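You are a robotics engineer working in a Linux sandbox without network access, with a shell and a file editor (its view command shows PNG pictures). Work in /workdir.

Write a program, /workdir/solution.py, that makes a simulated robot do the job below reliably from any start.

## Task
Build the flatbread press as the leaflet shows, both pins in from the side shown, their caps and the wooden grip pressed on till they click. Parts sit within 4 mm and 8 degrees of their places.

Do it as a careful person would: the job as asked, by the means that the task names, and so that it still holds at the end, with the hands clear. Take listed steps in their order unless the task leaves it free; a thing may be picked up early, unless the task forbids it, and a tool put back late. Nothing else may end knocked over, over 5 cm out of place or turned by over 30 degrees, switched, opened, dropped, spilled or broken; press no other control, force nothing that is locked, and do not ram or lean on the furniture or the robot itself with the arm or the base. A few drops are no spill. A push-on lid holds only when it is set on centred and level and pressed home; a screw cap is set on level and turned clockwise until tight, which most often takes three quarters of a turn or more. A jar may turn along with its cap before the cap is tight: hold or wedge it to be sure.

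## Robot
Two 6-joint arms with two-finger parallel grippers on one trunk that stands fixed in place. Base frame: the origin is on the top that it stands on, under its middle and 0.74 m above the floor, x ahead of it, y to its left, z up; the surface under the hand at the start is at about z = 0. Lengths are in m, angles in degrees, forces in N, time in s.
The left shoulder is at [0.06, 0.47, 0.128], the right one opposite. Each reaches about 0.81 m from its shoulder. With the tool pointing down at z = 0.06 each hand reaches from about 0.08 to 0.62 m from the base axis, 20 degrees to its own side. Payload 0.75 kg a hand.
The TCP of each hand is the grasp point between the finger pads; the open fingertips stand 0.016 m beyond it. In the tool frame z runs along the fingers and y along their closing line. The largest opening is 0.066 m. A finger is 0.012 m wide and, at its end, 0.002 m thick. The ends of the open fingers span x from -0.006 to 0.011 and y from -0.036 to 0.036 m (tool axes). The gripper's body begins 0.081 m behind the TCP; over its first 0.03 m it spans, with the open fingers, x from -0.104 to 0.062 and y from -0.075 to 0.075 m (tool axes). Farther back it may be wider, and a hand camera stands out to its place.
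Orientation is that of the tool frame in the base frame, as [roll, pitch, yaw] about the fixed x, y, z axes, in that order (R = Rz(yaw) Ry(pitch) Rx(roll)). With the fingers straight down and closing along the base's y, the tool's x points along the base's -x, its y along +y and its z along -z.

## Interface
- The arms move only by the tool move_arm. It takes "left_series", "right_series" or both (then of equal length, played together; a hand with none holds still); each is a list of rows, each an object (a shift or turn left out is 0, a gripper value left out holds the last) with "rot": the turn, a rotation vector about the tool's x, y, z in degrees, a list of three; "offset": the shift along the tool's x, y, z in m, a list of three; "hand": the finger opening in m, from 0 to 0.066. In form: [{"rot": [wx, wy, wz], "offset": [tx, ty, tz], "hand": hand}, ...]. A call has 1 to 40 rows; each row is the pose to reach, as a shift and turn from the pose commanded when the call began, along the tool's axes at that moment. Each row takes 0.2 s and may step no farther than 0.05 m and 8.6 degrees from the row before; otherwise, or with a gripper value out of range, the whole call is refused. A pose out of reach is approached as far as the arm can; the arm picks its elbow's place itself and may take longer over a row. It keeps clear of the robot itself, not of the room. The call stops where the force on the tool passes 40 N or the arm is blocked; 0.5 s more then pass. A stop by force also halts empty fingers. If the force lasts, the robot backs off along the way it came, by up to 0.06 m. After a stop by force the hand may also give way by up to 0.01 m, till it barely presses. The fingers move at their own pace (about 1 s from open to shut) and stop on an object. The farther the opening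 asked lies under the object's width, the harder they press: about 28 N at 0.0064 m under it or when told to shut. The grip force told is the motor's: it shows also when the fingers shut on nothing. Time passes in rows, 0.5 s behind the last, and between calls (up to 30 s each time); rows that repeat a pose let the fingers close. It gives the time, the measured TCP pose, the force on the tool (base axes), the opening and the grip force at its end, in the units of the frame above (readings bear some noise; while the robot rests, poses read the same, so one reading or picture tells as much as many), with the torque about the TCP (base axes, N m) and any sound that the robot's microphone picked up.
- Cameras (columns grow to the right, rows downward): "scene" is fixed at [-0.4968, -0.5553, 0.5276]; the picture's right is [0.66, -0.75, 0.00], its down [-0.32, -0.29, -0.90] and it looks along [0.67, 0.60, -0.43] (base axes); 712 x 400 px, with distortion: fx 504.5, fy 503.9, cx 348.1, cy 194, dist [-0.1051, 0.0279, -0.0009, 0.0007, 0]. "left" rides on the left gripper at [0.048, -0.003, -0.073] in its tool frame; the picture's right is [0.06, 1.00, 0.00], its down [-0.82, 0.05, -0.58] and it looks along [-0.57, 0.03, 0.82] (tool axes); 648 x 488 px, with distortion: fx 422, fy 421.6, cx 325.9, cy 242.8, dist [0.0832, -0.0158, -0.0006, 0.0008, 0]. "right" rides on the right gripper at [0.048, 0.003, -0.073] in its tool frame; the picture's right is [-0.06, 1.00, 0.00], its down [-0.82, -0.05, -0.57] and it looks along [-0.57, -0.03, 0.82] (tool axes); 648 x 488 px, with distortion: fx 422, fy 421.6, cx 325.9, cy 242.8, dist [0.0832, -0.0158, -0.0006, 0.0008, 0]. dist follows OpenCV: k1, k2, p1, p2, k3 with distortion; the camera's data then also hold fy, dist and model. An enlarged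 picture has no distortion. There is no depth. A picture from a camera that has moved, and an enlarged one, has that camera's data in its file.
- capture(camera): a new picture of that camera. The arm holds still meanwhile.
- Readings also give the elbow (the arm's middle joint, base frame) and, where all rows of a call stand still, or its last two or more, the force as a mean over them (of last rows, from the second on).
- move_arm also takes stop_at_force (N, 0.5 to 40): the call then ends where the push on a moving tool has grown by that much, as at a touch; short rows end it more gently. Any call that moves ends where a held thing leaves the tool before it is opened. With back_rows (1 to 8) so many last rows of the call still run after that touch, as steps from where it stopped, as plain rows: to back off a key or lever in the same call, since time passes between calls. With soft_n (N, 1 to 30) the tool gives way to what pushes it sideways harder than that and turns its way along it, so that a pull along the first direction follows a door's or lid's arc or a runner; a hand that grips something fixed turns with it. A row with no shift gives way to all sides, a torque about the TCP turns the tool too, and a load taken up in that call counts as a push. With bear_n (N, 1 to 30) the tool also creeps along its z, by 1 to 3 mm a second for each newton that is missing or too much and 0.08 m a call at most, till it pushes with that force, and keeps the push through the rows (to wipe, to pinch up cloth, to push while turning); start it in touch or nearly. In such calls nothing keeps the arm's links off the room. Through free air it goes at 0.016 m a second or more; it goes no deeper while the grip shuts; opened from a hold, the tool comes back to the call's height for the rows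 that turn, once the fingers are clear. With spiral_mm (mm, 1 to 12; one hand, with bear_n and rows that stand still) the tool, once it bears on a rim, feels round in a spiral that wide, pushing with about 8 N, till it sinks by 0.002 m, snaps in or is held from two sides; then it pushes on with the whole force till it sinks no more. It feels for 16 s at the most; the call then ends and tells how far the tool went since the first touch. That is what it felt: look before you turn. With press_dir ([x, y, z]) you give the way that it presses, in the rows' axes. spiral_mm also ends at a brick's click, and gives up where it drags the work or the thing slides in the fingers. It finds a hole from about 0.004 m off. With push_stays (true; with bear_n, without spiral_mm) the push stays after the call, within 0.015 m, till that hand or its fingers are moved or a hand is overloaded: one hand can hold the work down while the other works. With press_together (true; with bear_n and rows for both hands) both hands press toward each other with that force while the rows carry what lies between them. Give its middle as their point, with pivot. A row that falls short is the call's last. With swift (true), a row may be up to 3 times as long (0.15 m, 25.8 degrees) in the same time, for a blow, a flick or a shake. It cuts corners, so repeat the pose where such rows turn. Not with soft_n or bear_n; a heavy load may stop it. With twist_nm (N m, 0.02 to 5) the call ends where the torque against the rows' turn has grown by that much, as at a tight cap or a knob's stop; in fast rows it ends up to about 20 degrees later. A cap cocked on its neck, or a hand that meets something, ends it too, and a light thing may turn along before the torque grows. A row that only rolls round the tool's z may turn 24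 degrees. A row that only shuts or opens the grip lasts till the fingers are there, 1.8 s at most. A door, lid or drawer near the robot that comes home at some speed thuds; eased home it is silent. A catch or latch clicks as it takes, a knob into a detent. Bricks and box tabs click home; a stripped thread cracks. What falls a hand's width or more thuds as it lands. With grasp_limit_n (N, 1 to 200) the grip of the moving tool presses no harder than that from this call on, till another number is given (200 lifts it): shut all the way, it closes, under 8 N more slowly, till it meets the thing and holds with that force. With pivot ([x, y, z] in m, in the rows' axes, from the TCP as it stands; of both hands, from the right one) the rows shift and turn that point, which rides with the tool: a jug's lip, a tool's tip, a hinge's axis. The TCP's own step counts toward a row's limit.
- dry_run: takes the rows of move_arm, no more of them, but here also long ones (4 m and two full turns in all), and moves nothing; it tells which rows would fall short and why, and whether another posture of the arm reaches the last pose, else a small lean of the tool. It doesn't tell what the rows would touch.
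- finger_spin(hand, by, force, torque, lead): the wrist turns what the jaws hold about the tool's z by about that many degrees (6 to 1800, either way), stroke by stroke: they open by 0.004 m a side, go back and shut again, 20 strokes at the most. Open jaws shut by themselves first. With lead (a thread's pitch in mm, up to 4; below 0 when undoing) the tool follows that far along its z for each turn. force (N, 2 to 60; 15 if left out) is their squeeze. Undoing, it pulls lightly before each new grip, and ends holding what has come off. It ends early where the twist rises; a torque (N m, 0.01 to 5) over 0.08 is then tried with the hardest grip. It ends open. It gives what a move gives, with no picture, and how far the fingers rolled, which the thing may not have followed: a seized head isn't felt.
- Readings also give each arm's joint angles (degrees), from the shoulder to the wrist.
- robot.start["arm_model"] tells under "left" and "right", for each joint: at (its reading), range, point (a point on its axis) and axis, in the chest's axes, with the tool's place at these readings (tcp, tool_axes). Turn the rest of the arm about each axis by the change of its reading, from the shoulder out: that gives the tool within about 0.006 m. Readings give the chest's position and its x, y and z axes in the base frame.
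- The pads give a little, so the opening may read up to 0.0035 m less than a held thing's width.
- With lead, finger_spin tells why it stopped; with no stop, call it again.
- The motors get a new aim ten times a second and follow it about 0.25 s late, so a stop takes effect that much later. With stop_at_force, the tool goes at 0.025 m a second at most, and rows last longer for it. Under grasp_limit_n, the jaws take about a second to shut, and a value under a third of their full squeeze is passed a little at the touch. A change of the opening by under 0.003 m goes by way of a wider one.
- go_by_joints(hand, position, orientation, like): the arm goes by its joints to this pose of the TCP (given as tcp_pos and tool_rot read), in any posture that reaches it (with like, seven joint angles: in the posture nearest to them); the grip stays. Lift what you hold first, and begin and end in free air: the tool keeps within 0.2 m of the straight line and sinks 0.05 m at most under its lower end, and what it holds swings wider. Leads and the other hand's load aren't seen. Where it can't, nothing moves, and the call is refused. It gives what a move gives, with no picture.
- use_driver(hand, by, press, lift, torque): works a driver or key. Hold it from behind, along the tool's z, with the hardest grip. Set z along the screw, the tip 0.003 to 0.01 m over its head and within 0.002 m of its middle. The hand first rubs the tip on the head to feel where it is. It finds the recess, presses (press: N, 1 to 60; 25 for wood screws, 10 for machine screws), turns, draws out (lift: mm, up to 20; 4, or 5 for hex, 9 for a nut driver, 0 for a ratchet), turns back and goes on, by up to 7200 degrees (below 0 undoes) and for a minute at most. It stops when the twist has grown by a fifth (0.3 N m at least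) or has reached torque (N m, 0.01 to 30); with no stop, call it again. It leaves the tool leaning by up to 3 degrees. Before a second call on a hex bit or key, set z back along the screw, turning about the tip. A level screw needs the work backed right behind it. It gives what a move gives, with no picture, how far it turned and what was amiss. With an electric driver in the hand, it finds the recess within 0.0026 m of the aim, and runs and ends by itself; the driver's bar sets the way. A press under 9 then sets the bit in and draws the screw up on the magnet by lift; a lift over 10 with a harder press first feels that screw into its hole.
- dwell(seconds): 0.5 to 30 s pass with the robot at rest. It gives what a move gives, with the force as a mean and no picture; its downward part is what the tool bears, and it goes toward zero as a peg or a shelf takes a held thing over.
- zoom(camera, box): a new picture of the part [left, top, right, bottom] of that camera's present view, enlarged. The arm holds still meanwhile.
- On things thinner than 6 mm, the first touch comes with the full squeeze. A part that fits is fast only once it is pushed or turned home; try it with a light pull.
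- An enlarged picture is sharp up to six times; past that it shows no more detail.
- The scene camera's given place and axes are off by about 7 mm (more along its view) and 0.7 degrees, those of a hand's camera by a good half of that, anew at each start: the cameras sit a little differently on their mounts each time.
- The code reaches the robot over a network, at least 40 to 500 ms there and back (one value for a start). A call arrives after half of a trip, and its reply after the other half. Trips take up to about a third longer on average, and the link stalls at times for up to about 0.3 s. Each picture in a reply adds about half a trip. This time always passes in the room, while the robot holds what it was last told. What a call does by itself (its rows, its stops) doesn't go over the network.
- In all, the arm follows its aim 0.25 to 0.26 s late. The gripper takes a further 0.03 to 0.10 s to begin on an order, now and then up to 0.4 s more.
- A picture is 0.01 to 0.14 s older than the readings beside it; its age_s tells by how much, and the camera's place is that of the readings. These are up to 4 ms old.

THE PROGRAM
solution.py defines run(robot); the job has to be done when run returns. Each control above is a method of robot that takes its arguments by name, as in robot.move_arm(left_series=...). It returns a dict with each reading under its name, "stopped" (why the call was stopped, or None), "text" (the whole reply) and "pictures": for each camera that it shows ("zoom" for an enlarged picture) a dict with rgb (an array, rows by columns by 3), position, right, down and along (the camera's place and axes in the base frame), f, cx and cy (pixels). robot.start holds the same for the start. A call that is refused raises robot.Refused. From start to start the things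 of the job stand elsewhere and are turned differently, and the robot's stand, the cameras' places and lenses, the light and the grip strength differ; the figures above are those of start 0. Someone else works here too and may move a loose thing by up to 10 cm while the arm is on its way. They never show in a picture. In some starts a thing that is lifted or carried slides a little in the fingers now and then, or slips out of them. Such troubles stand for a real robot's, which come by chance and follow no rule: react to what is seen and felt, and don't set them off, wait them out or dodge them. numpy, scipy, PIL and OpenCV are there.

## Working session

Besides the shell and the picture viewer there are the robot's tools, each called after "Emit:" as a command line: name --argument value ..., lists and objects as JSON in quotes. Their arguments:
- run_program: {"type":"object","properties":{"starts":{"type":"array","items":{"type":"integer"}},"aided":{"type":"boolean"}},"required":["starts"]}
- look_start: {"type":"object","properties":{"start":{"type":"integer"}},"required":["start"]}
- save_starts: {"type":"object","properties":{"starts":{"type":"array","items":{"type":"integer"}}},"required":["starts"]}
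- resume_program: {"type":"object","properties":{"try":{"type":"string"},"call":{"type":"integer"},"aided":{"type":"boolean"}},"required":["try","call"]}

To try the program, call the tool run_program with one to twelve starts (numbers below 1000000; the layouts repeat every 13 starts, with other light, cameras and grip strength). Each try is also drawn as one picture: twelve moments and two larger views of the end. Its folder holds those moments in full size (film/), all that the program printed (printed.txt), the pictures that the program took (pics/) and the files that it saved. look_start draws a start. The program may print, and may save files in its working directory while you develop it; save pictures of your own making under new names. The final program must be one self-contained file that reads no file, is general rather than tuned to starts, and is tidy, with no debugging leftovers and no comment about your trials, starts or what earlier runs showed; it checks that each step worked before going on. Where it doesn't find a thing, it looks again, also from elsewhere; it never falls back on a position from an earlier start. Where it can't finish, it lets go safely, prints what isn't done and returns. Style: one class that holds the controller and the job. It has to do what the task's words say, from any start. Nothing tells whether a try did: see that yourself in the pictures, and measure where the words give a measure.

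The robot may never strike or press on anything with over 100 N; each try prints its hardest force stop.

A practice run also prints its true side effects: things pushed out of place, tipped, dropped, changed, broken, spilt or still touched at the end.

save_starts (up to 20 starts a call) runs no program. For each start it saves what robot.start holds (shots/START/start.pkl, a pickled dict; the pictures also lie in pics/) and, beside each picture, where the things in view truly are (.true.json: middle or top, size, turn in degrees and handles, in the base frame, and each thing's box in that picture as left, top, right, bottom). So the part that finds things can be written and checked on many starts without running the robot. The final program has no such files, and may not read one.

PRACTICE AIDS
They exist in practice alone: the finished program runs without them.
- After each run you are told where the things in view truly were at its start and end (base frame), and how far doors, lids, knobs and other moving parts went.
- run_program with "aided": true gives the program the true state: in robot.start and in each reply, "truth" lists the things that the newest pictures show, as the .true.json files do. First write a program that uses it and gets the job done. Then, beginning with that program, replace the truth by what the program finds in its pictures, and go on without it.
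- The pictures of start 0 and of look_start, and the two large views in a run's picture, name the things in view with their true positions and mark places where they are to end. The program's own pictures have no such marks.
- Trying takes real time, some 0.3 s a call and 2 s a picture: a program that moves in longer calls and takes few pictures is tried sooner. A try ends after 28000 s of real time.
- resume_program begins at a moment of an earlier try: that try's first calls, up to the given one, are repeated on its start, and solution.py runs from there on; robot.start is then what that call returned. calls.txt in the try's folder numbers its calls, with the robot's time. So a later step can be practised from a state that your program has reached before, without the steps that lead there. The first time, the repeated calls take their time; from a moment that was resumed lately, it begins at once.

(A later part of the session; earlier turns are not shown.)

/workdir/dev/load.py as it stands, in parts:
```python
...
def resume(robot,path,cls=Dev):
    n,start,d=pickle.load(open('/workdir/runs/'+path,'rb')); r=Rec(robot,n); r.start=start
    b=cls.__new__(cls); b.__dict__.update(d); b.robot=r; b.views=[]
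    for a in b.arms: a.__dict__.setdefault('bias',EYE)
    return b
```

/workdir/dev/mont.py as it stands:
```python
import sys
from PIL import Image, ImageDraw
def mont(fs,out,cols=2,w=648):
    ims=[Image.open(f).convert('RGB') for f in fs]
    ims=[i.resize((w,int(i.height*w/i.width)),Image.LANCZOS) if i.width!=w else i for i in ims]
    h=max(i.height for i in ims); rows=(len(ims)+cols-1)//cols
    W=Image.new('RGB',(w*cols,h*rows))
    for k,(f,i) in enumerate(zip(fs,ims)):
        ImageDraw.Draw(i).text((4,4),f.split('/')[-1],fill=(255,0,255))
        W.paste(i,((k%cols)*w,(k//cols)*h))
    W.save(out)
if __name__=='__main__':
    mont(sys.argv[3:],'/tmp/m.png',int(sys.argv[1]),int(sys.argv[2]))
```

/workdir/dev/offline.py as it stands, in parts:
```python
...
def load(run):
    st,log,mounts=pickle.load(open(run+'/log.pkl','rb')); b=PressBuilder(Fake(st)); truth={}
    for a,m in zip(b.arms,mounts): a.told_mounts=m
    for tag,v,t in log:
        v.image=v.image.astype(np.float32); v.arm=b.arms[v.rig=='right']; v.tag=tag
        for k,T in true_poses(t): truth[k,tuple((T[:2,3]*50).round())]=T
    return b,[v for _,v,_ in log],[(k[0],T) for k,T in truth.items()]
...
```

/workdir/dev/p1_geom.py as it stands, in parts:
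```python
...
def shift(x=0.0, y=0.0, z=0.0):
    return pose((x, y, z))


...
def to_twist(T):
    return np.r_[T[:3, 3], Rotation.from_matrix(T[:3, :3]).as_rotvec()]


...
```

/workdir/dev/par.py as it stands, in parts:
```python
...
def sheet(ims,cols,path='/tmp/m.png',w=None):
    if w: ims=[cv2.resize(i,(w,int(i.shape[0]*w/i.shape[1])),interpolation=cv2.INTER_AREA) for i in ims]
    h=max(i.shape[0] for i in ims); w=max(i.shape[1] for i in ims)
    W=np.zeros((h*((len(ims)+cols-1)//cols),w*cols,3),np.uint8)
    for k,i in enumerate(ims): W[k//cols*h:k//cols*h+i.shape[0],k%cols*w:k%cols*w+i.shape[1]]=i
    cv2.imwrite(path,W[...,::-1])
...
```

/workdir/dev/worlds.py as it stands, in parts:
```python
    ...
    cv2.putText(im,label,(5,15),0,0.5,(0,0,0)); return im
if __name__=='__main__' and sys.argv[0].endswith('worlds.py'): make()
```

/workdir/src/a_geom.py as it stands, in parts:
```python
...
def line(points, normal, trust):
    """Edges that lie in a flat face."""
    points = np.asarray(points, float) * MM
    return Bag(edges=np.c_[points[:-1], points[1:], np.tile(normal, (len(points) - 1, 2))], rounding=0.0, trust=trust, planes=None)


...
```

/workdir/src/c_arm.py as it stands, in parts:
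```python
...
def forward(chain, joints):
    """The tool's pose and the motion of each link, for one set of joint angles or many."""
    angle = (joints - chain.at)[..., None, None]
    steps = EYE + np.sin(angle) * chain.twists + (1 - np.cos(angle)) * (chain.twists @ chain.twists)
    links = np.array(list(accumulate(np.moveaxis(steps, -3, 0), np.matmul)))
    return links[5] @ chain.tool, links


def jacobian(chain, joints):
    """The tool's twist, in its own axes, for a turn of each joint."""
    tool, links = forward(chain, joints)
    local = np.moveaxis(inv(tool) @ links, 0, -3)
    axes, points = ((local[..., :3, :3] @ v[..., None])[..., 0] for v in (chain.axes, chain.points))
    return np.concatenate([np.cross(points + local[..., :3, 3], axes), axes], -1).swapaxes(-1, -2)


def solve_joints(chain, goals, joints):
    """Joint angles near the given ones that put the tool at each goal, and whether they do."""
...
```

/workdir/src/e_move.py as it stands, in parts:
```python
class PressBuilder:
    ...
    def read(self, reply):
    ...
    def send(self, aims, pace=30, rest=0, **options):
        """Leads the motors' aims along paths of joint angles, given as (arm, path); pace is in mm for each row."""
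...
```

Emit:
resume_program --try "012_start3" --call 143 --aided true

```text
start 3: the program ran to its end; ended at 499 s after 156 calls; force stops 0; side effects: none; picture: runs/014_start3/film.png
truly, at the start (base frame, m): press base middle [0.191, -0.023, 0.033], turned -96.0 degrees; press plate middle [0.26, 0.329, 0.013], turned -103.0 degrees; press lever middle [0.124, -0.165, 0.008], turned -100.0 degrees; hinge pin middle [0.058, -0.276, 0.016], turned 0.0 degrees; hinge pin middle [0.122, -0.276, 0.016], turned 0.0 degrees; wooden grip middle [0.341, -0.208, 0.012], turned -97.0 degrees; pin cap middle [0.03, 0.128, 0.01], turned -42.0 degrees; pin cap middle [0.147, 0.188, 0.01], turned -20.0 degrees
truly, at the end (base frame, m): press base middle [0.229, 0.013, 0.033], turned -89.0 degrees; press plate middle [0.243, 0.011, 0.033], turned -88.0 degrees; press lever middle [0.124, -0.165, 0.008], turned -100.0 degrees; hinge pin middle [0.058, -0.276, 0.016], turned 0.0 degrees; hinge pin middle [0.122, -0.276, 0.016], turned 0.0 degrees; wooden grip middle [0.341, -0.208, 0.012], turned -97.0 degrees; pin cap middle [0.03, 0.128, 0.01], turned -42.0 degrees; pin cap middle [0.147, 0.188, 0.01], turned -20.0 degrees; leaflet middle [0.512, 0.0, 0.133], turned -93.0 degrees
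te': np.float64(0.76)} true [-1.4 -0.2 2.0 | 0.0 0.0 -0.0]
   guide 184 [1.2 0.6 -0.5 | 0.5 0.1 -0.3] [ 4.6 -9.7 -4.3] {'base': np.float64(0.78), 'plate': np.float64(0.8)} true [0.6 0.7 -1.0 | 0.0 0.0 -0.0]
   guide 192 [0.1 0.4 1.6 | -0.7 -0.3 0.4] [-3.2  9.1 -4.1] {'base': np.float64(0.81), 'plate': np.float64(0.78)} true [-0.4 1.2 1.0 | 0.0 0.0 1.0]
   guide 200 [-0.4 -0.2 -0.3 | -1.6 -0.1 -0.1] [ 3.2 -7.5 -3.3] {'base': np.float64(0.81), 'plate': np.float64(0.72)} true [-1.4 1.2 -2.0 | 0.0 0.0 1.0]
   guide 208 [-1.1 -0.2 -0.5 | 1.4 -0.9 0.3] [ 3.  -8.2 -7.2] {'base': np.float64(0.8), 'plate': np.float64(0.82)} true [-2.4 -0.2 -2.0 | 0.0 0.0 -0.0]
   guide 216 [-0.3 -0.6 1.4 | 0.2 0.2 -0.3] [-2.9 10.7 -4.4] {'base': np.float64(0.78), 'plate': np.float64(0.85)} true [-1.4 -1.2 1.0 | 0.0 0.0 -0.0]
   guide 224 [-0.7 -0.3 0.5 | 0.0 -0.1 -0.3] [ 2.9 -8.1 -6.2] {'base': np.float64(0.79), 'plate': np.float64(0.86)} true [-1.4 -1.2 0.0 | 0.0 0.0 -0.0]
   guide 232 [-0.6 -0.4 0.1 | -0.1 0.2 0.4] [ 1.1 -3.3 -0.7] {'base': np.float64(0.79), 'plate': np.float64(0.86)} true [-1.4 -0.8 0.0 | 0.0 0.0 1.0]
   guide 240 [0.2 -0.4 -0.6 | 0.2 0.1 -0.0] [ 4.1 -8.7 -6.3] {'base': np.float64(0.79), 'plate': np.float64(0.94)} true [-0.4 0.2 -1.0 | 0.0 0.0 1.0]
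   guide 248 [-1.4 -0.3 0.3 | -0.2 0.3 0.1] [ 2.3 -7.6 -7.6] {'base': np.float64(0.8), 'plate': np.float64(0.94)} true [-2.4 -0.8 0.0 | 0.0 0.0 1.0]
   guide 256 [-1.8 -0.4 0.7 | -0.0 0.1 0.1] [-4.4  9.8 -4.5] {'base': np.float64(0.79), 'plate': np.float64(0.93)} true [-2.4 -0.8 0.0 | 0.0 0.0 1.0]
   guide 264 [-1.1 -0.4 0.6 | 0.0 0.0 0.3] [ 0.  -0.8 -2.9] {'base': np.float64(0.79), 'plate': np.float64(0.94)} true [-2.4 -0.8 0.0 | 0.0 0.0 1.0]
   guide 272 [-0.4 -0.1 0.7 | -0.0 0.0 -0.4] [-2.2  6.4 -5.9] {'base': np.float64(0.79), 'plate': np.float64(0.93)} true [-1.4 0.2 0.0 | 0.0 0.0 1.0]
   guide 279 [-1.1 -0.4 -0.9 | -0.1 0.2 0.2] [ 0.1  2.5 -0.9] {'base': np.float64(0.79), 'plate': np.float64(0.94)} true [-2.4 -0.8 -1.0 | 0.0 0.0 1.0]
   guide 287 [-1.2 -0.4 0.7 | 0.1 0.3 0.4] [-6.1  8.9  6.8] {'base': np.float64(0.78), 'plate': np.float64(0.94)} true [-2.4 -0.8 0.3 | 0.0 0.0 1.0]
   guide 295 [-1.0 -0.4 0.6 | 0.2 0.3 0.2] [-7.4 13.6  9.6] {'base': np.float64(0.78), 'plate': np.float64(0.94)} true [-1.4 -0.8 0.3 | 0.0 0.0 1.0]
{'base': np.float64(0.8816312424399515), 'plate': np.float64(0.936842105263158), 'left': np.float64(0.0), 'right': np.float64(0.0)}
[-1.7 -0.5 0.3 | 0.0 -0.1 1.2]
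checkpoint plate call 299
```

```bash
cd /workdir; head -12 runs/014_start3/printed.txt | cut -c1-200; ls runs/014_start3/ov; python3 dev/mont.py 1 1296 runs/014_start3/ov/0184* runs/014_start3/ov/0299*
```

```text
[12.2 0.1 29.7 | -179.8 0.0 -179.8] 15.9
checkpoint over call 162
   guide 168 [-0.2 -0.5 -0.9 | 0.3 0.5 -0.1] [-2.6  8.4 -6.8] {'base': np.float64(0.87), 'plate': np.float64(0.9)} true [-0.4 -1.3 -0.0 | 0.0 0.0 -0.0]
   guide 176 [-1.1 0.2 2.0 | -1.0 0.6 0.2] [-2.7 10.4 -6.6] {'base': np.float64(0.93), 'plate': np.float64(0.76)} true [-1.4 -0.2 2.0 | 0.0 0.0 -0.0]
   guide 184 [1.2 0.6 -0.5 | 0.5 0.1 -0.3] [ 4.6 -9.7 -4.3] {'base': np.float64(0.78), 'plate': np.float64(0.8)} true [0.6 0.7 -1.0 | 0.0 0.0 -0.0]
   guide 192 [0.1 0.4 1.6 | -0.7 -0.3 0.4] [-3.2  9.1 -4.1] {'base': np.float64(0.81), 'plate': np.float64(0.78)} true [-0.4 1.2 1.0 | 0.0 0.0 1.0]
   guide 200 [-0.4 -0.2 -0.3 | -1.6 -0.1 -0.1] [ 3.2 -7.5 -3.3] {'base': np.float64(0.81), 'plate': np.float64(0.72)} true [-1.4 1.2 -2.0 | 0.0 0.0 1.0]
   guide 208 [-1.1 -0.2 -0.5 | 1.4 -0.9 0.3] [ 3.  -8.2 -7.2] {'base': np.float64(0.8), 'plate': np.float64(0.82)} true [-2.4 -0.2 -2.0 | 0.0 0.0 -0.0]
   guide 216 [-0.3 -0.6 1.4 | 0.2 0.2 -0.3] [-2.9 10.7 -4.4] {'base': np.float64(0.78), 'plate': np.float64(0.85)} true [-1.4 -1.2 1.0 | 0.0 0.0 -0.0]
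   guide 224 [-0.7 -0.3 0.5 | 0.0 -0.1 -0.3] [ 2.9 -8.1 -6.2] {'base': np.float64(0.79), 'plate': np.float64(0.86)} true [-1.4 -1.2 0.0 | 0.0 0.0 -0.0]
   guide 232 [-0.6 -0.4 0.1 | -0.1 0.2 0.4] [ 1.1 -3.3 -0.7] {'base': np.float64(0.79), 'plate': np.float64(0.86)} true [-1.4 -0.8 0.0 | 0.0 0.0 1.0]
   guide 240 [0.2 -0.4 -0.6 | 0.2 0.1 -0.0] [ 4.1 -8.7 -6.3] {'base': np.float64(0.79), 'plate': np.float64(0.94)} true [-0.4 0.2 -1.0 | 0.0 0.0 1.0]
0145_plate.jpg
0148_plate.jpg
0168_watch.jpg
0176_watch.jpg
0184_watch.jpg
0192_watch.jpg
0200_watch.jpg
0208_watch.jpg
0216_watch.jpg
0224_watch.jpg
0232_watch.jpg
0240_watch.jpg
0248_watch.jpg
0256_watch.jpg
0264_watch.jpg
0272_watch.jpg
0279_watch.jpg
0287_watch.jpg
0295_watch.jpg
0299_watch.jpg
```

View /tmp/m.png

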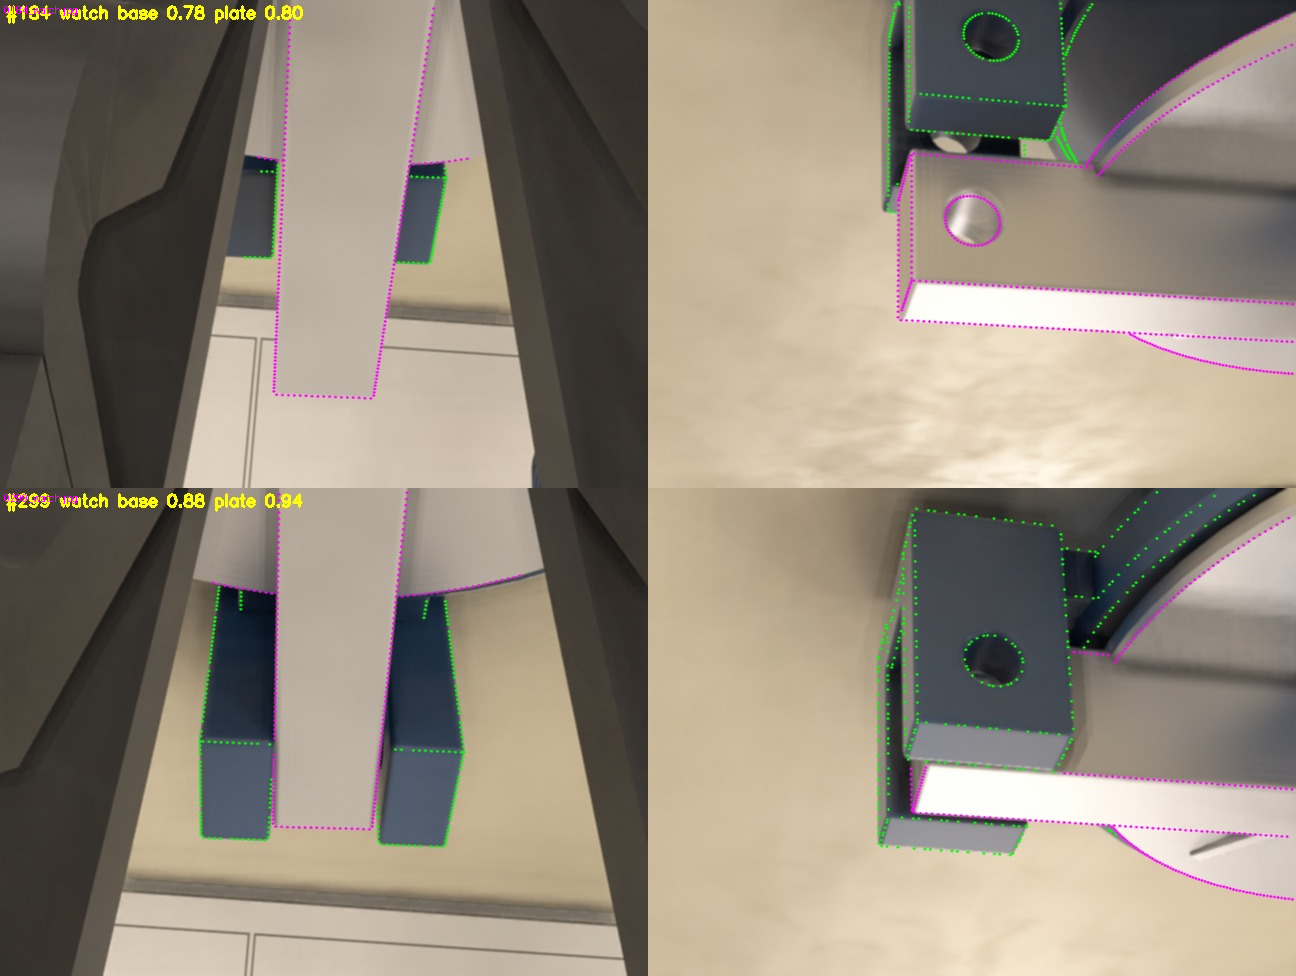

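```bash
cd /workdir; cat > solution.py <<'E'
exec(open('/workdir/dev/load.py').read())
def run(robot):
    b=resume(robot,'014_start3/ck_over.pkl')
    L,R=b.arms; log=[]
    b.send([(L,L.joints[None])],rest=3)
    for j in (1,2,0,4,3):
        q0=L.joints.copy(); a0=L.aim.copy(); P=PLAY[j]/DEG; out=[]
        st=P/3
        seq=[1,2,3,4,5,6,5,3,1,0,-1,-2,-3,-4,-5,-3,0]
        for k in seq:
            a=a0.copy(); a[j]-=k*st*DEG
            b.send([(L,a[None])]); q1=L.joints.copy()
            if k in(4,-3): 
                b.read(b.robot.dwell(seconds=1.5))
            out.append('%.2f:%.2f/%.2f'%(k*st,(q0-q1)[j]/DEG,(q0-L.joints)[j]/DEG) if k in(4,-3) else '%.2f:%.2f'%(k*st,(q0-q1)[j]/DEG))
        print(j,' '.join(out),'others',(L.joints-q0)/DEG)
    print(b.robot.last['left_tcp_pos'],b.robot.last['left_tool_rot'])
    p=b.robot.capture(camera='left')['pictures']['left']; print(p['position'],p['right'])
E
```

```text
(no output)
```

Emit:
resume_program --try "014_start3" --call 162 --aided true

```text
start 3: the program ran to its end; ended at 471 s after 102 calls; force stops 0; side effects: pr plate is still touched; picture: runs/015_start3/film.png
truly, at the start (base frame, m): press base middle [0.191, -0.023, 0.033], turned -96.0 degrees; press plate middle [0.26, 0.329, 0.013], turned -103.0 degrees; press lever middle [0.124, -0.165, 0.008], turned -100.0 degrees; hinge pin middle [0.058, -0.276, 0.016], turned 0.0 degrees; hinge pin middle [0.122, -0.276, 0.016], turned 0.0 degrees; wooden grip middle [0.341, -0.208, 0.012], turned -97.0 degrees; pin cap middle [0.03, 0.128, 0.01], turned -42.0 degrees; pin cap middle [0.147, 0.188, 0.01], turned -20.0 degrees
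truly, at the end (base frame, m): press base middle [0.229, 0.013, 0.033], turned -89.0 degrees; press plate middle [0.246, 0.015, 0.084], turned -89.0 degrees; press lever middle [0.124, -0.165, 0.008], turned -100.0 degrees; hinge pin middle [0.058, -0.276, 0.016], turned 0.0 degrees; hinge pin middle [0.122, -0.276, 0.016], turned 0.0 degrees; wooden grip middle [0.341, -0.208, 0.012], turned -97.0 degrees; pin cap middle [0.03, 0.128, 0.01], turned -42.0 degrees; pin cap middle [0.147, 0.188, 0.01], turned -20.0 degrees; leaflet middle [0.512, 0.0, 0.133], turned -93.0 degrees
1 0.19:0.05 0.37:0.11 0.56:0.31 0.75:0.26/0.45 0.93:0.60 1.12:0.70 0.93:0.85 0.56:0.84 0.19:0.87 0.00:0.92 -0.19:0.88 -0.37:0.88 -0.56:0.87/0.79 -0.75:0.75 -0.93:0.64 -0.56:0.65/0.62 0.00:0.60 others [-0.115 -0.599  0.203  0.073  0.209 -0.039]
2 0.13:0.02 0.25:-0.05 0.38:-0.01 0.51:0.10/0.17 0.63:0.20 0.76:0.32 0.63:0.43 0.38:0.34 0.13:0.22 0.00:0.28 -0.13:0.27 -0.25:-0.23 -0.38:-0.32/-0.15 -0.51:-0.15 -0.63:-0.21 -0.38:-0.15/-0.25 0.00:-0.17 others [-0.018 -0.062  0.166 -0.072  0.083 -0.001]
0 0.09:0.02 0.19:0.04 0.28:0.02 0.37:0.02/0.05 0.47:0.17 0.56:0.31 0.47:0.33 0.28:0.34 0.09:0.29 0.00:0.28 -0.09:0.26 -0.19:0.24 -0.28:0.09/0.07 -0.37:0.04 -0.47:0.06 -0.28:0.03/0.02 0.00:0.01 others [-0.011 -0.202  0.     0.023 -0.433 -0.116]
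4 0.05:0.00 0.10:-0.02 0.15:-0.02 0.20:-0.04/-0.07 0.25:-0.10 0.30:0.01 0.25:-0.00 0.15:-0.03 0.05:-0.03 0.00:-0.03 -0.05:-0.04 -0.10:-0.01 -0.15:-0.47/-0.50 -0.20:-0.53 -0.25:-0.53 -0.15:-0.57/-0.58 0.00:-0.60 others [-0.06   0.019 -0.265  0.084  0.596 -0.086]
3 0.04:-0.00 0.09:-0.00 0.13:-0.00 0.17:-0.04/0.19 0.22:0.19 0.26:0.19 0.22:0.19 0.13:0.19 0.04:0.18 0.00:0.18 -0.04:0.08 -0.09:0.08 -0.13:0.08/0.08 -0.17:0.12 -0.22:0.12 -0.13:0.08/0.08 0.00:0.08 others [ 0.008 -0.063  0.183 -0.084 -0.471  0.031]
[0.2446, 0.0168, 0.0985] [179.2, 1.1, -179.3]
[0.195 0.012 0.17 ] [-0.072  0.997  0.012]
```

```bash
cd /workdir; cat > solution.py <<'E'
exec(open('/workdir/dev/load.py').read())
def run(robot):
    b=resume(robot,'014_start3/ck_over.pkl')
    L,R=b.arms; log=[]
    b.send([(L,L.joints[None])],rest=3)
    def go(tag,path,**k):
        b.send([(L,np.atleast_2d(path))],**k); r=b.robot.last
        log.append((tag,L.aim.copy(),L.joints.copy(),np.array(r.get('left_mean force',r['left_contact_force'])),np.array(r['left_moment']),L.told.copy()))
    a0=L.aim.copy()
    for j,st in ((4,0.08),(2,0.12),(1,0.15),(0,0.08),(3,0.08)):
        for k in list(range(1,13))+list(range(11,-7,-1))+list(range(-5,1)):
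            a=a0.copy(); a[j]-=k*st*DEG
            go(j,a,rest=2)
    pickle.dump((L.chain,a0,log),open('steps.pkl','wb'))
E
```

```text
(no output)
```

Emit:
resume_program --try "014_start3" --call 162

```text
start 3: the program ran to its end; ended at 615 s after 181 calls; force stops 0; side effects: pr plate is still touched; picture: runs/016_start3/film.png
truly, at the start (base frame, m): press base middle [0.191, -0.023, 0.033], turned -96.0 degrees; press plate middle [0.26, 0.329, 0.013], turned -103.0 degrees; press lever middle [0.124, -0.165, 0.008], turned -100.0 degrees; hinge pin middle [0.058, -0.276, 0.016], turned 0.0 degrees; hinge pin middle [0.122, -0.276, 0.016], turned 0.0 degrees; wooden grip middle [0.341, -0.208, 0.012], turned -97.0 degrees; pin cap middle [0.03, 0.128, 0.01], turned -42.0 degrees; pin cap middle [0.147, 0.188, 0.01], turned -20.0 degrees
truly, at the end (base frame, m): press base middle [0.229, 0.013, 0.033], turned -89.0 degrees; press plate middle [0.246, 0.015, 0.084], turned -89.0 degrees; press lever middle [0.124, -0.165, 0.008], turned -100.0 degrees; hinge pin middle [0.058, -0.276, 0.016], turned 0.0 degrees; hinge pin middle [0.122, -0.276, 0.016], turned 0.0 degrees; wooden grip middle [0.341, -0.208, 0.012], turned -97.0 degrees; pin cap middle [0.03, 0.128, 0.01], turned -42.0 degrees; pin cap middle [0.147, 0.188, 0.01], turned -20.0 degrees; leaflet middle [0.512, 0.0, 0.133], turned -93.0 degrees
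```

```bash
cd /workdir; cat > /tmp/pl.py <<'E'
exec(open('/workdir/dev/load.py').read())
def plot(series,h=200,w=1500,label=''):
    im=np.full((h,w,3),255,np.uint8); lo=min(np.min(s) for s in series); hi=max(np.max(s) for s in series)
    Y=lambda v:(h-10-(np.asarray(v)-lo)/(hi-lo+1e-9)*(h-20))
    for g in np.arange(np.ceil(lo*2)/2,hi,0.5): cv2.line(im,(0,int(Y(g))),(w,int(Y(g))),(220,220,220)); cv2.putText(im,'%.1f'%g,(0,int(Y(g))),0,0.35,(0,0,0))
    for s,c in zip(series,[(0,0,0),(255,0,0),(0,150,0),(0,0,255)]):
        p=np.c_[np.linspace(30,w-5,len(s)),Y(s)].astype(np.int32); cv2.polylines(im,[p],False,c,1,cv2.LINE_AA)
        for q in p: cv2.circle(im,tuple(q),2,c,-1)
    cv2.putText(im,label,(40,14),0,0.5,(0,0,255)); return im
if __name__=='__main__':
    ch,a0,log=pickle.load(open(sorted(glob.glob('runs/*/steps.pkl'))[-1],'rb'))
    A=np.array([l[1] for l in log]); Q=np.array([l[2] for l in log])
    tau=np.array([jacobian(ch,l[2]).T@np.r_[l[5][:3,:3].T@l[3],l[5][:3,:3].T@l[4]] for l in log])
    sheet([plot([(A[:,j]-a0[j])/DEG,(Q[:,j]-a0[j])/DEG,-tau[:,j]/STIFFNESS[j]/DEG],label='joint %d: aim black, q red, torque/K green'%j) for j in range(6)],1)
E
python3 /tmp/pl.py
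```

```text
(no output)
```

View /tmp/m.png

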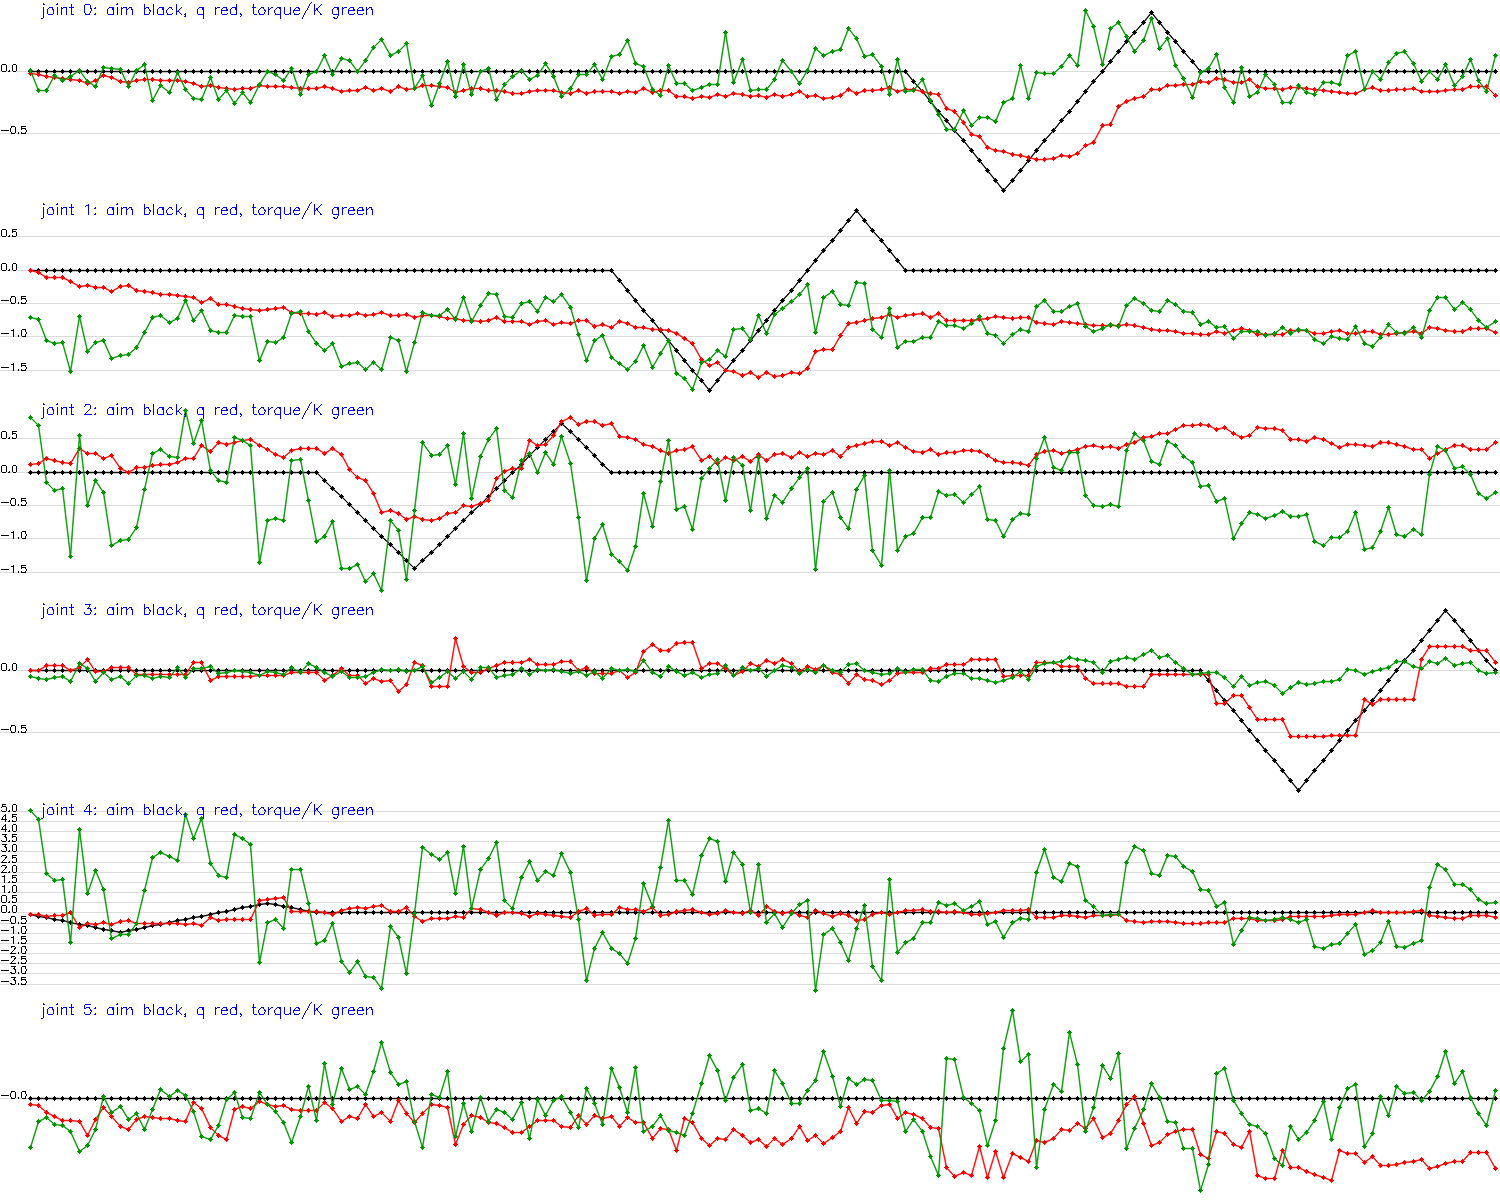

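```bash
cd /workdir; cat > solution.py <<'E'
exec(open('/workdir/dev/load.py').read())
def run(robot):
    b=resume(robot,'014_start3/ck_over.pkl')
    L,R=b.arms; log=[]
    def note(tag):
        r=b.robot.last
        log.append((tag,L.aim.copy(),L.joints.copy(),np.array(r.get('left_mean force',r['left_contact_force'])),np.array(r['left_moment']),L.told.copy()))
    def go(tag,path,**k):
        b.send([(L,np.atleast_2d(path))],**k); note(tag)
    a0=L.aim.copy()
    for k in range(25): b.read(b.robot.dwell(seconds=1.0)); note('dwell')
    for k in range(25): go('zero',a0)
    for k in range(15): b.send([(R,R.aim[None])]); note('other')
    T=forward(L.chain,a0)[0]
    up=solve_joints(L.chain,shift(z=15)@T,a0)[0]
    for k in range(20):
        go('updown',np.array([up,a0]),pace=8)
    for k in range(20):
        go('updown2',np.array([up,a0]),pace=8,rest=4)
    for k in range(25):
        path=np.array([a0+PLAY*g*(-1)**i for i,g in enumerate((2.2,2.0,1.7,1.4,1.1,0.7,0))])
        tw=to_twist(inv(T)@forward(L.chain,np.repeat(path,2,0))[0])
        b.read(b.robot.move_arm(left_series=[{"offset": v[:3].tolist(), "rot": (v[3:] / DEG).tolist()} for v in tw])); note('dither')
    pickle.dump((L.chain,a0,log),open('steps.pkl','wb'))
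E
cat > /tmp/pl2.py <<'E'
__name__='x'; exec(open('/tmp/pl.py').read())
ch,a0,log=pickle.load(open(sorted(glob.glob('runs/*/steps.pkl'))[-1],'rb'))
A=np.array([l[1] for l in log]); Q=np.array([l[2] for l in log]); P=np.array([l[5][:3,3] for l in log])*1000; F=np.array([l[3] for l in log])
sheet([plot([(Q[:,j]-a0[j])/DEG for j in js],h=260,label='joints %s'%(js,)) for js in((0,1,2),(3,4,5))]+[plot((P-P[0]).T,h=400,label='xyz'),plot(F.T/10,label='F/10')],1)
E
```

```text
(no output)
```

Emit:
resume_program --try "014_start3" --call 162

```text
start 3: the program ran to its end; ended at 608 s after 130 calls; force stops 0; side effects: pr plate is still touched; picture: runs/017_start3/film.png
truly, at the start (base frame, m): press base middle [0.191, -0.023, 0.033], turned -96.0 degrees; press plate middle [0.26, 0.329, 0.013], turned -103.0 degrees; press lever middle [0.124, -0.165, 0.008], turned -100.0 degrees; hinge pin middle [0.058, -0.276, 0.016], turned 0.0 degrees; hinge pin middle [0.122, -0.276, 0.016], turned 0.0 degrees; wooden grip middle [0.341, -0.208, 0.012], turned -97.0 degrees; pin cap middle [0.03, 0.128, 0.01], turned -42.0 degrees; pin cap middle [0.147, 0.188, 0.01], turned -20.0 degrees
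truly, at the end (base frame, m): press base middle [0.229, 0.013, 0.033], turned -89.0 degrees; press plate middle [0.244, 0.014, 0.078], turned -89.0 degrees; press lever middle [0.124, -0.165, 0.008], turned -100.0 degrees; hinge pin middle [0.058, -0.276, 0.016], turned 0.0 degrees; hinge pin middle [0.122, -0.276, 0.016], turned 0.0 degrees; wooden grip middle [0.341, -0.208, 0.012], turned -97.0 degrees; pin cap middle [0.03, 0.128, 0.01], turned -42.0 degrees; pin cap middle [0.147, 0.188, 0.01], turned -20.0 degrees; leaflet middle [0.512, 0.0, 0.133], turned -93.0 degrees
```

```bash
cd /workdir; python3 /tmp/pl2.py
```

```text
(no output)
```

View /tmp/m.png

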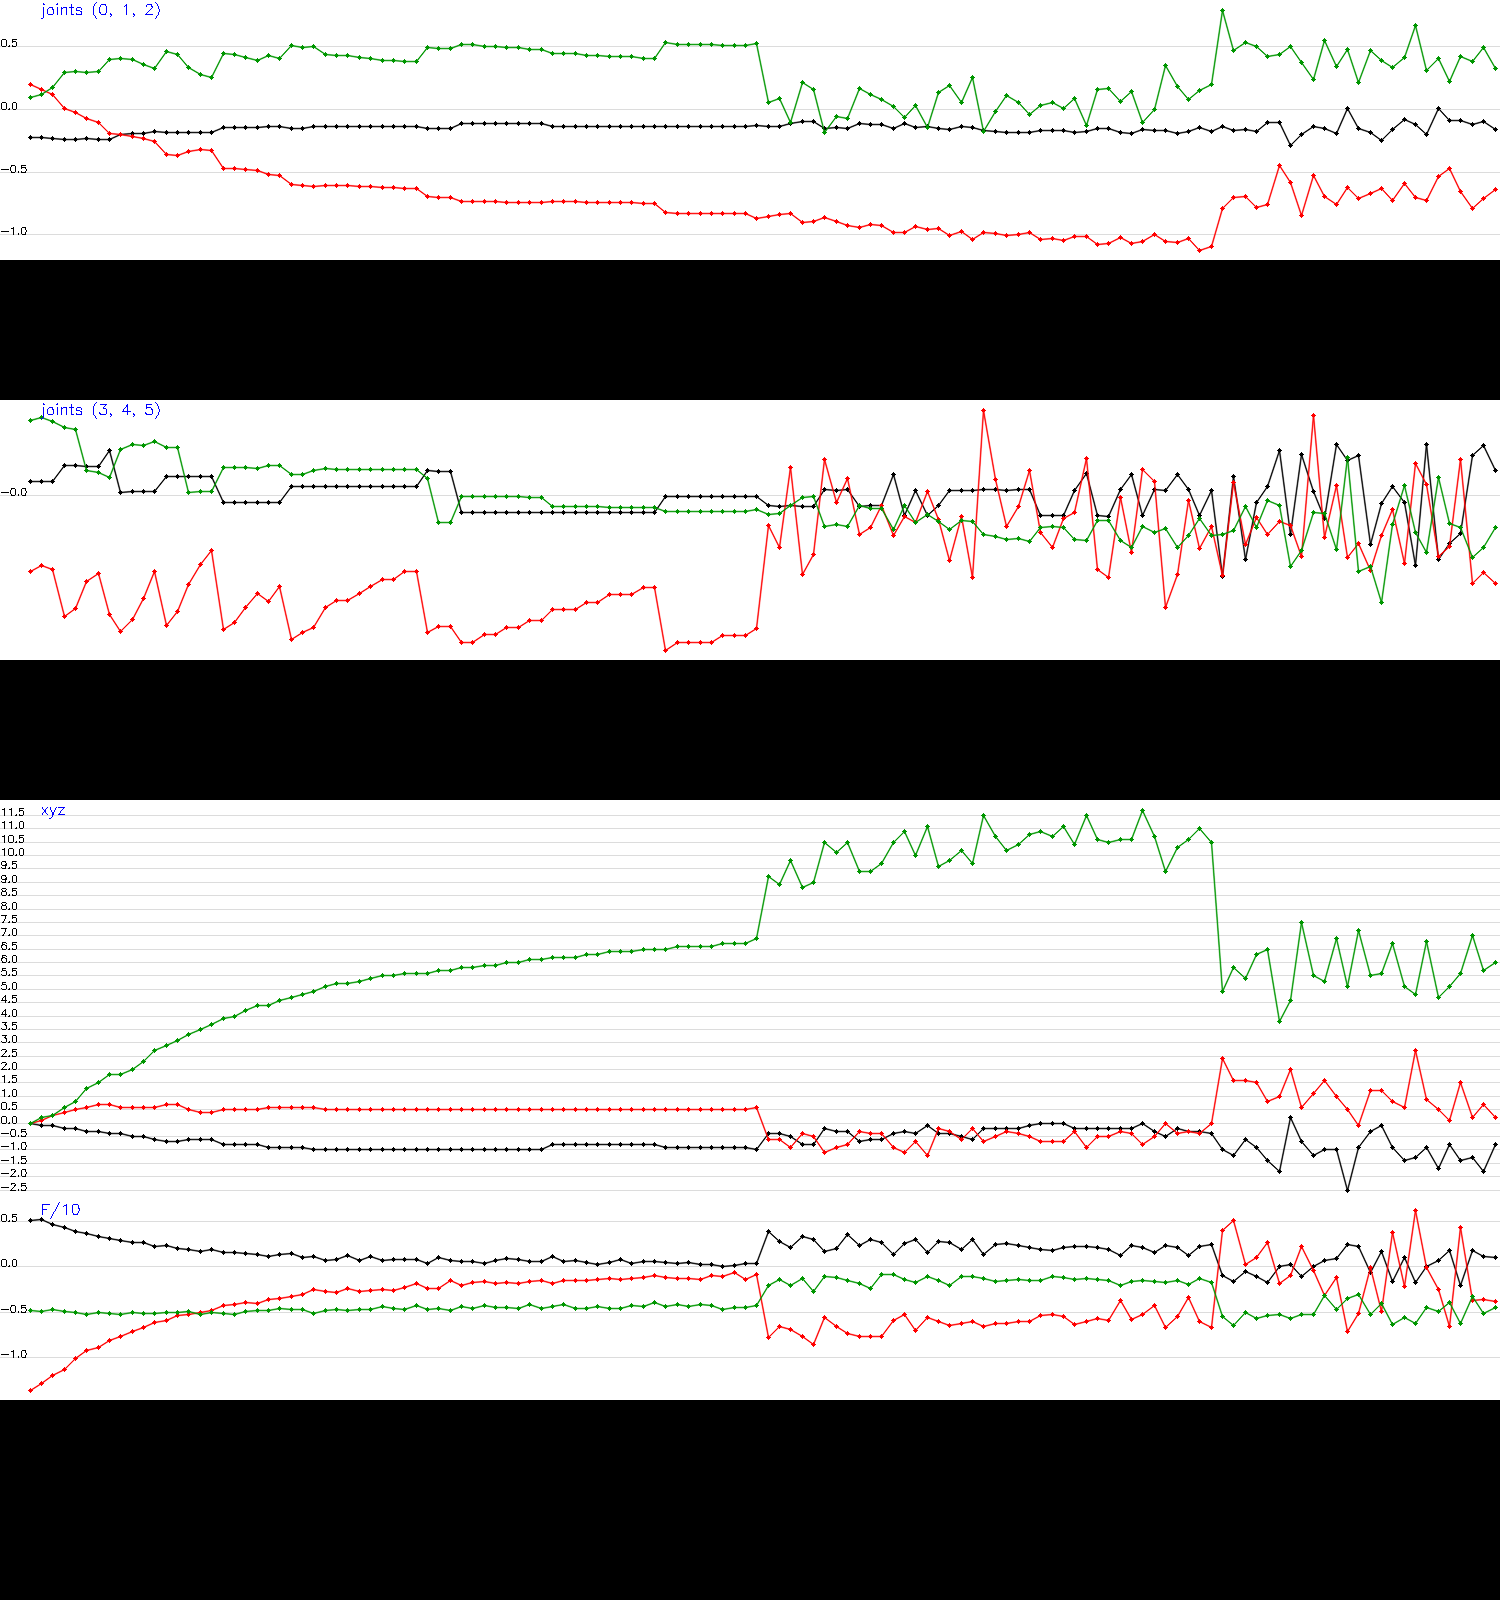

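```bash
cd /workdir; cat > solution.py <<'E'
exec(open('/workdir/dev/load.py').read())
def run(robot):
    b=resume(robot,'014_start3/ck_over.pkl')
    L,R=b.arms; log=[]; off=np.zeros(3)
    def note(tag):
        r=b.robot.last
        log.append((tag,off.copy(),L.joints.copy(),np.array(r.get('left_mean force',r['left_contact_force'])),np.array(r['left_moment']),L.told.copy()))
    def go(d,n=1):
        off[:]+=np.array(d)*(-1,1,-1)
        b.read(b.robot.move_arm(left_series=[{"offset": [x*MM for x in d]}]*n)); note('')
    a0=L.aim.copy()
    for k in range(2): b.read(b.robot.dwell(seconds=30))
    for k in range(10): go((0,0,0),3)
    for k in range(16): go((0.15*(-1)**k,0,0),3)
    for ax in range(3):
        for k in range(36): go(np.eye(3)[ax]*0.5*(1 if k<12 or k>=30 else -1),3)
    pickle.dump((L.chain,a0,log),open('steps.pkl','wb'))
E
cat > /tmp/pl2.py <<'E'
__name__='x'; exec(open('/tmp/pl.py').read())
ch,a0,log=pickle.load(open(sorted(glob.glob('runs/*/steps.pkl'))[-1],'rb'))
A=np.array([l[1] for l in log]); Q=np.array([l[2] for l in log]); P=np.array([l[5][:3,3] for l in log])*1000; F=np.array([l[3] for l in log])
O=np.array([to_twist(inv(log[0][5])@l[5])[3:] for l in log])/DEG
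sheet([plot([A[:,k],(P-P[0])[:,k]],label='xyz'[k]) for k in range(3)]+[plot(((Q-Q[0])/DEG).T[[0,1,2,4]],label='q 0 1 2 4'),plot(O.T,label='rot'),plot(F.T/10,label='F/10')],1)
E
```

```text
(no output)
```

Emit:
resume_program --try "014_start3" --call 162

```text
start 3: the program ran to its end; ended at 604 s after 136 calls; force stops 0; side effects: pr plate is still touched; picture: runs/018_start3/film.png
truly, at the start (base frame, m): press base middle [0.191, -0.023, 0.033], turned -96.0 degrees; press plate middle [0.26, 0.329, 0.013], turned -103.0 degrees; press lever middle [0.124, -0.165, 0.008], turned -100.0 degrees; hinge pin middle [0.058, -0.276, 0.016], turned 0.0 degrees; hinge pin middle [0.122, -0.276, 0.016], turned 0.0 degrees; wooden grip middle [0.341, -0.208, 0.012], turned -97.0 degrees; pin cap middle [0.03, 0.128, 0.01], turned -42.0 degrees; pin cap middle [0.147, 0.188, 0.01], turned -20.0 degrees
truly, at the end (base frame, m): press base middle [0.229, 0.013, 0.033], turned -89.0 degrees; press plate middle [0.244, 0.015, 0.087], turned -89.0 degrees; press lever middle [0.124, -0.165, 0.008], turned -100.0 degrees; hinge pin middle [0.058, -0.276, 0.016], turned 0.0 degrees; hinge pin middle [0.122, -0.276, 0.016], turned 0.0 degrees; wooden grip middle [0.341, -0.208, 0.012], turned -97.0 degrees; pin cap middle [0.03, 0.128, 0.01], turned -42.0 degrees; pin cap middle [0.147, 0.188, 0.01], turned -20.0 degrees; leaflet middle [0.512, 0.0, 0.133], turned -93.0 degrees
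```

```bash
cd /workdir; python3 /tmp/pl2.py
```

```text
(no output)
```

View /tmp/m.png

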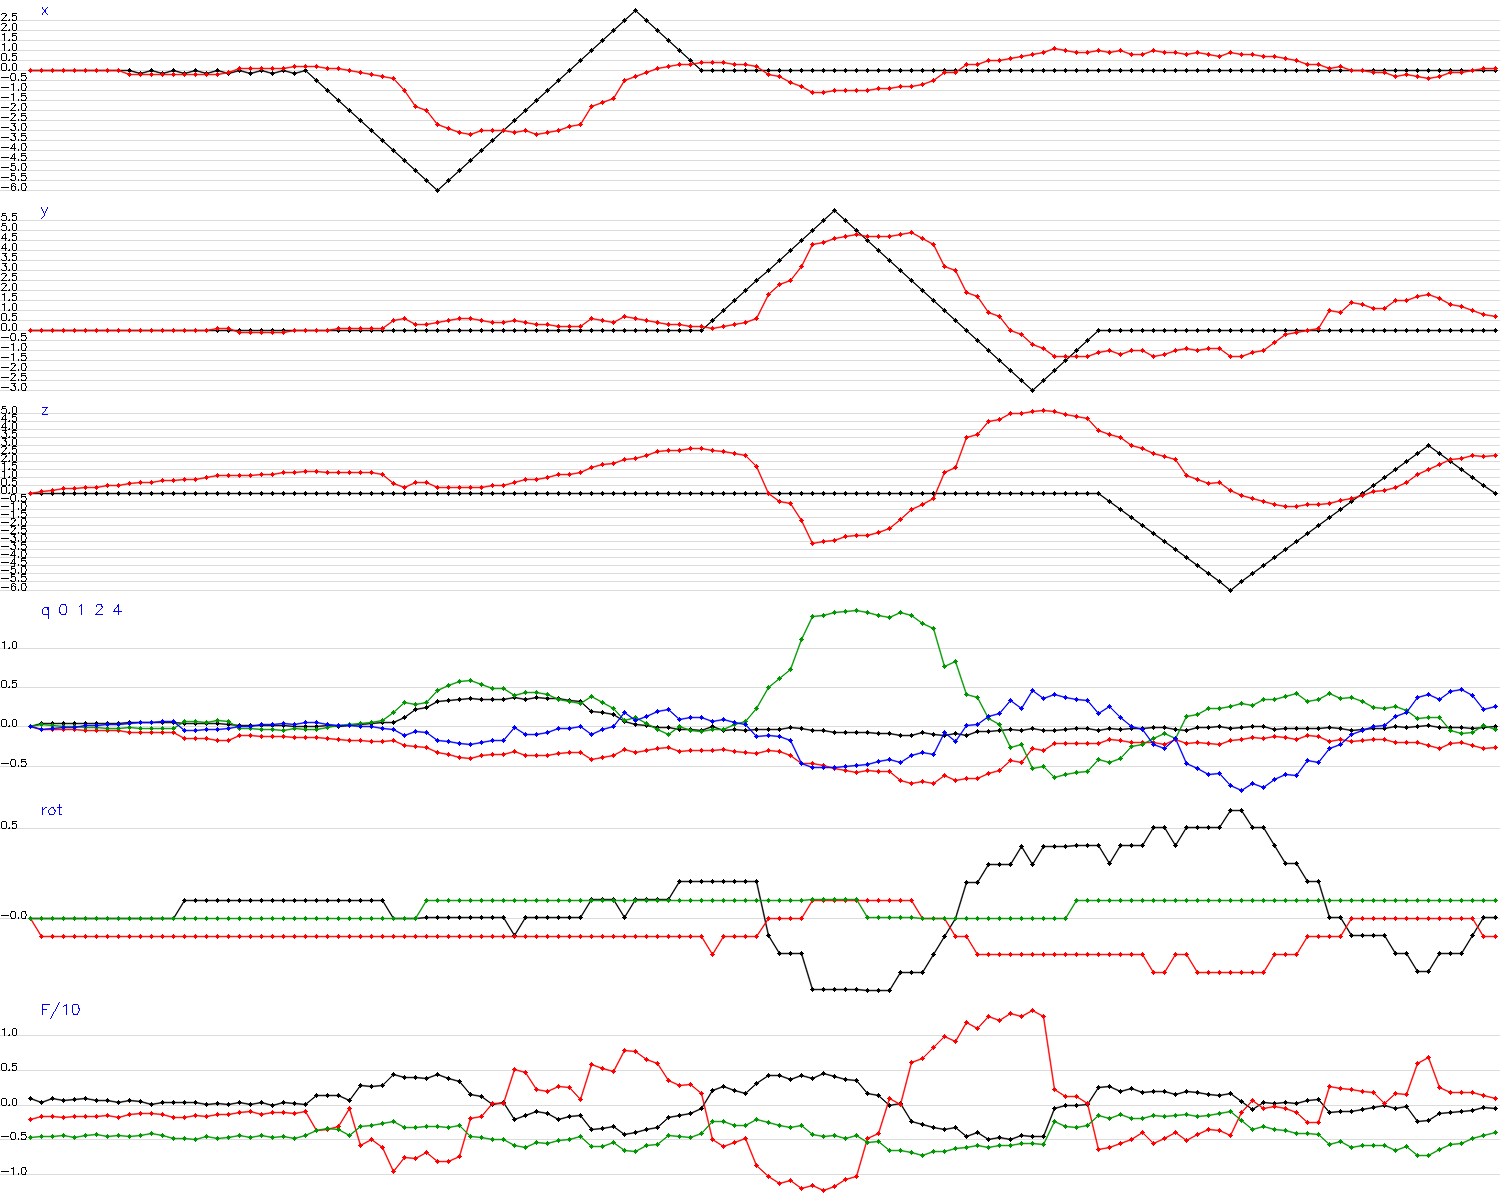

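```bash
cd /workdir; cat > /tmp/pl3.py <<'E'
__name__='x'; exec(open('/tmp/pl.py').read())
ch,a0,log=pickle.load(open('runs/016_start3/steps.pkl','rb'))
T0=forward(ch,a0)[0]
A=np.array([to_twist(inv(T0)@forward(ch,l[1])[0]) for l in log]); M=np.array([to_twist(inv(log[0][5])@l[5]) for l in log]); F=np.array([l[3] for l in log])
sheet([plot([A[:,k]/u,M[:,k]/u],h=180,label=n) for k,(n,u) in enumerate(zip('x y z rx ry rz'.split(),[MM]*3+[DEG]*3))]+[plot(F.T/10,label='F/10')],1)
E
python3 /tmp/pl3.py
```

```text
(no output)
```

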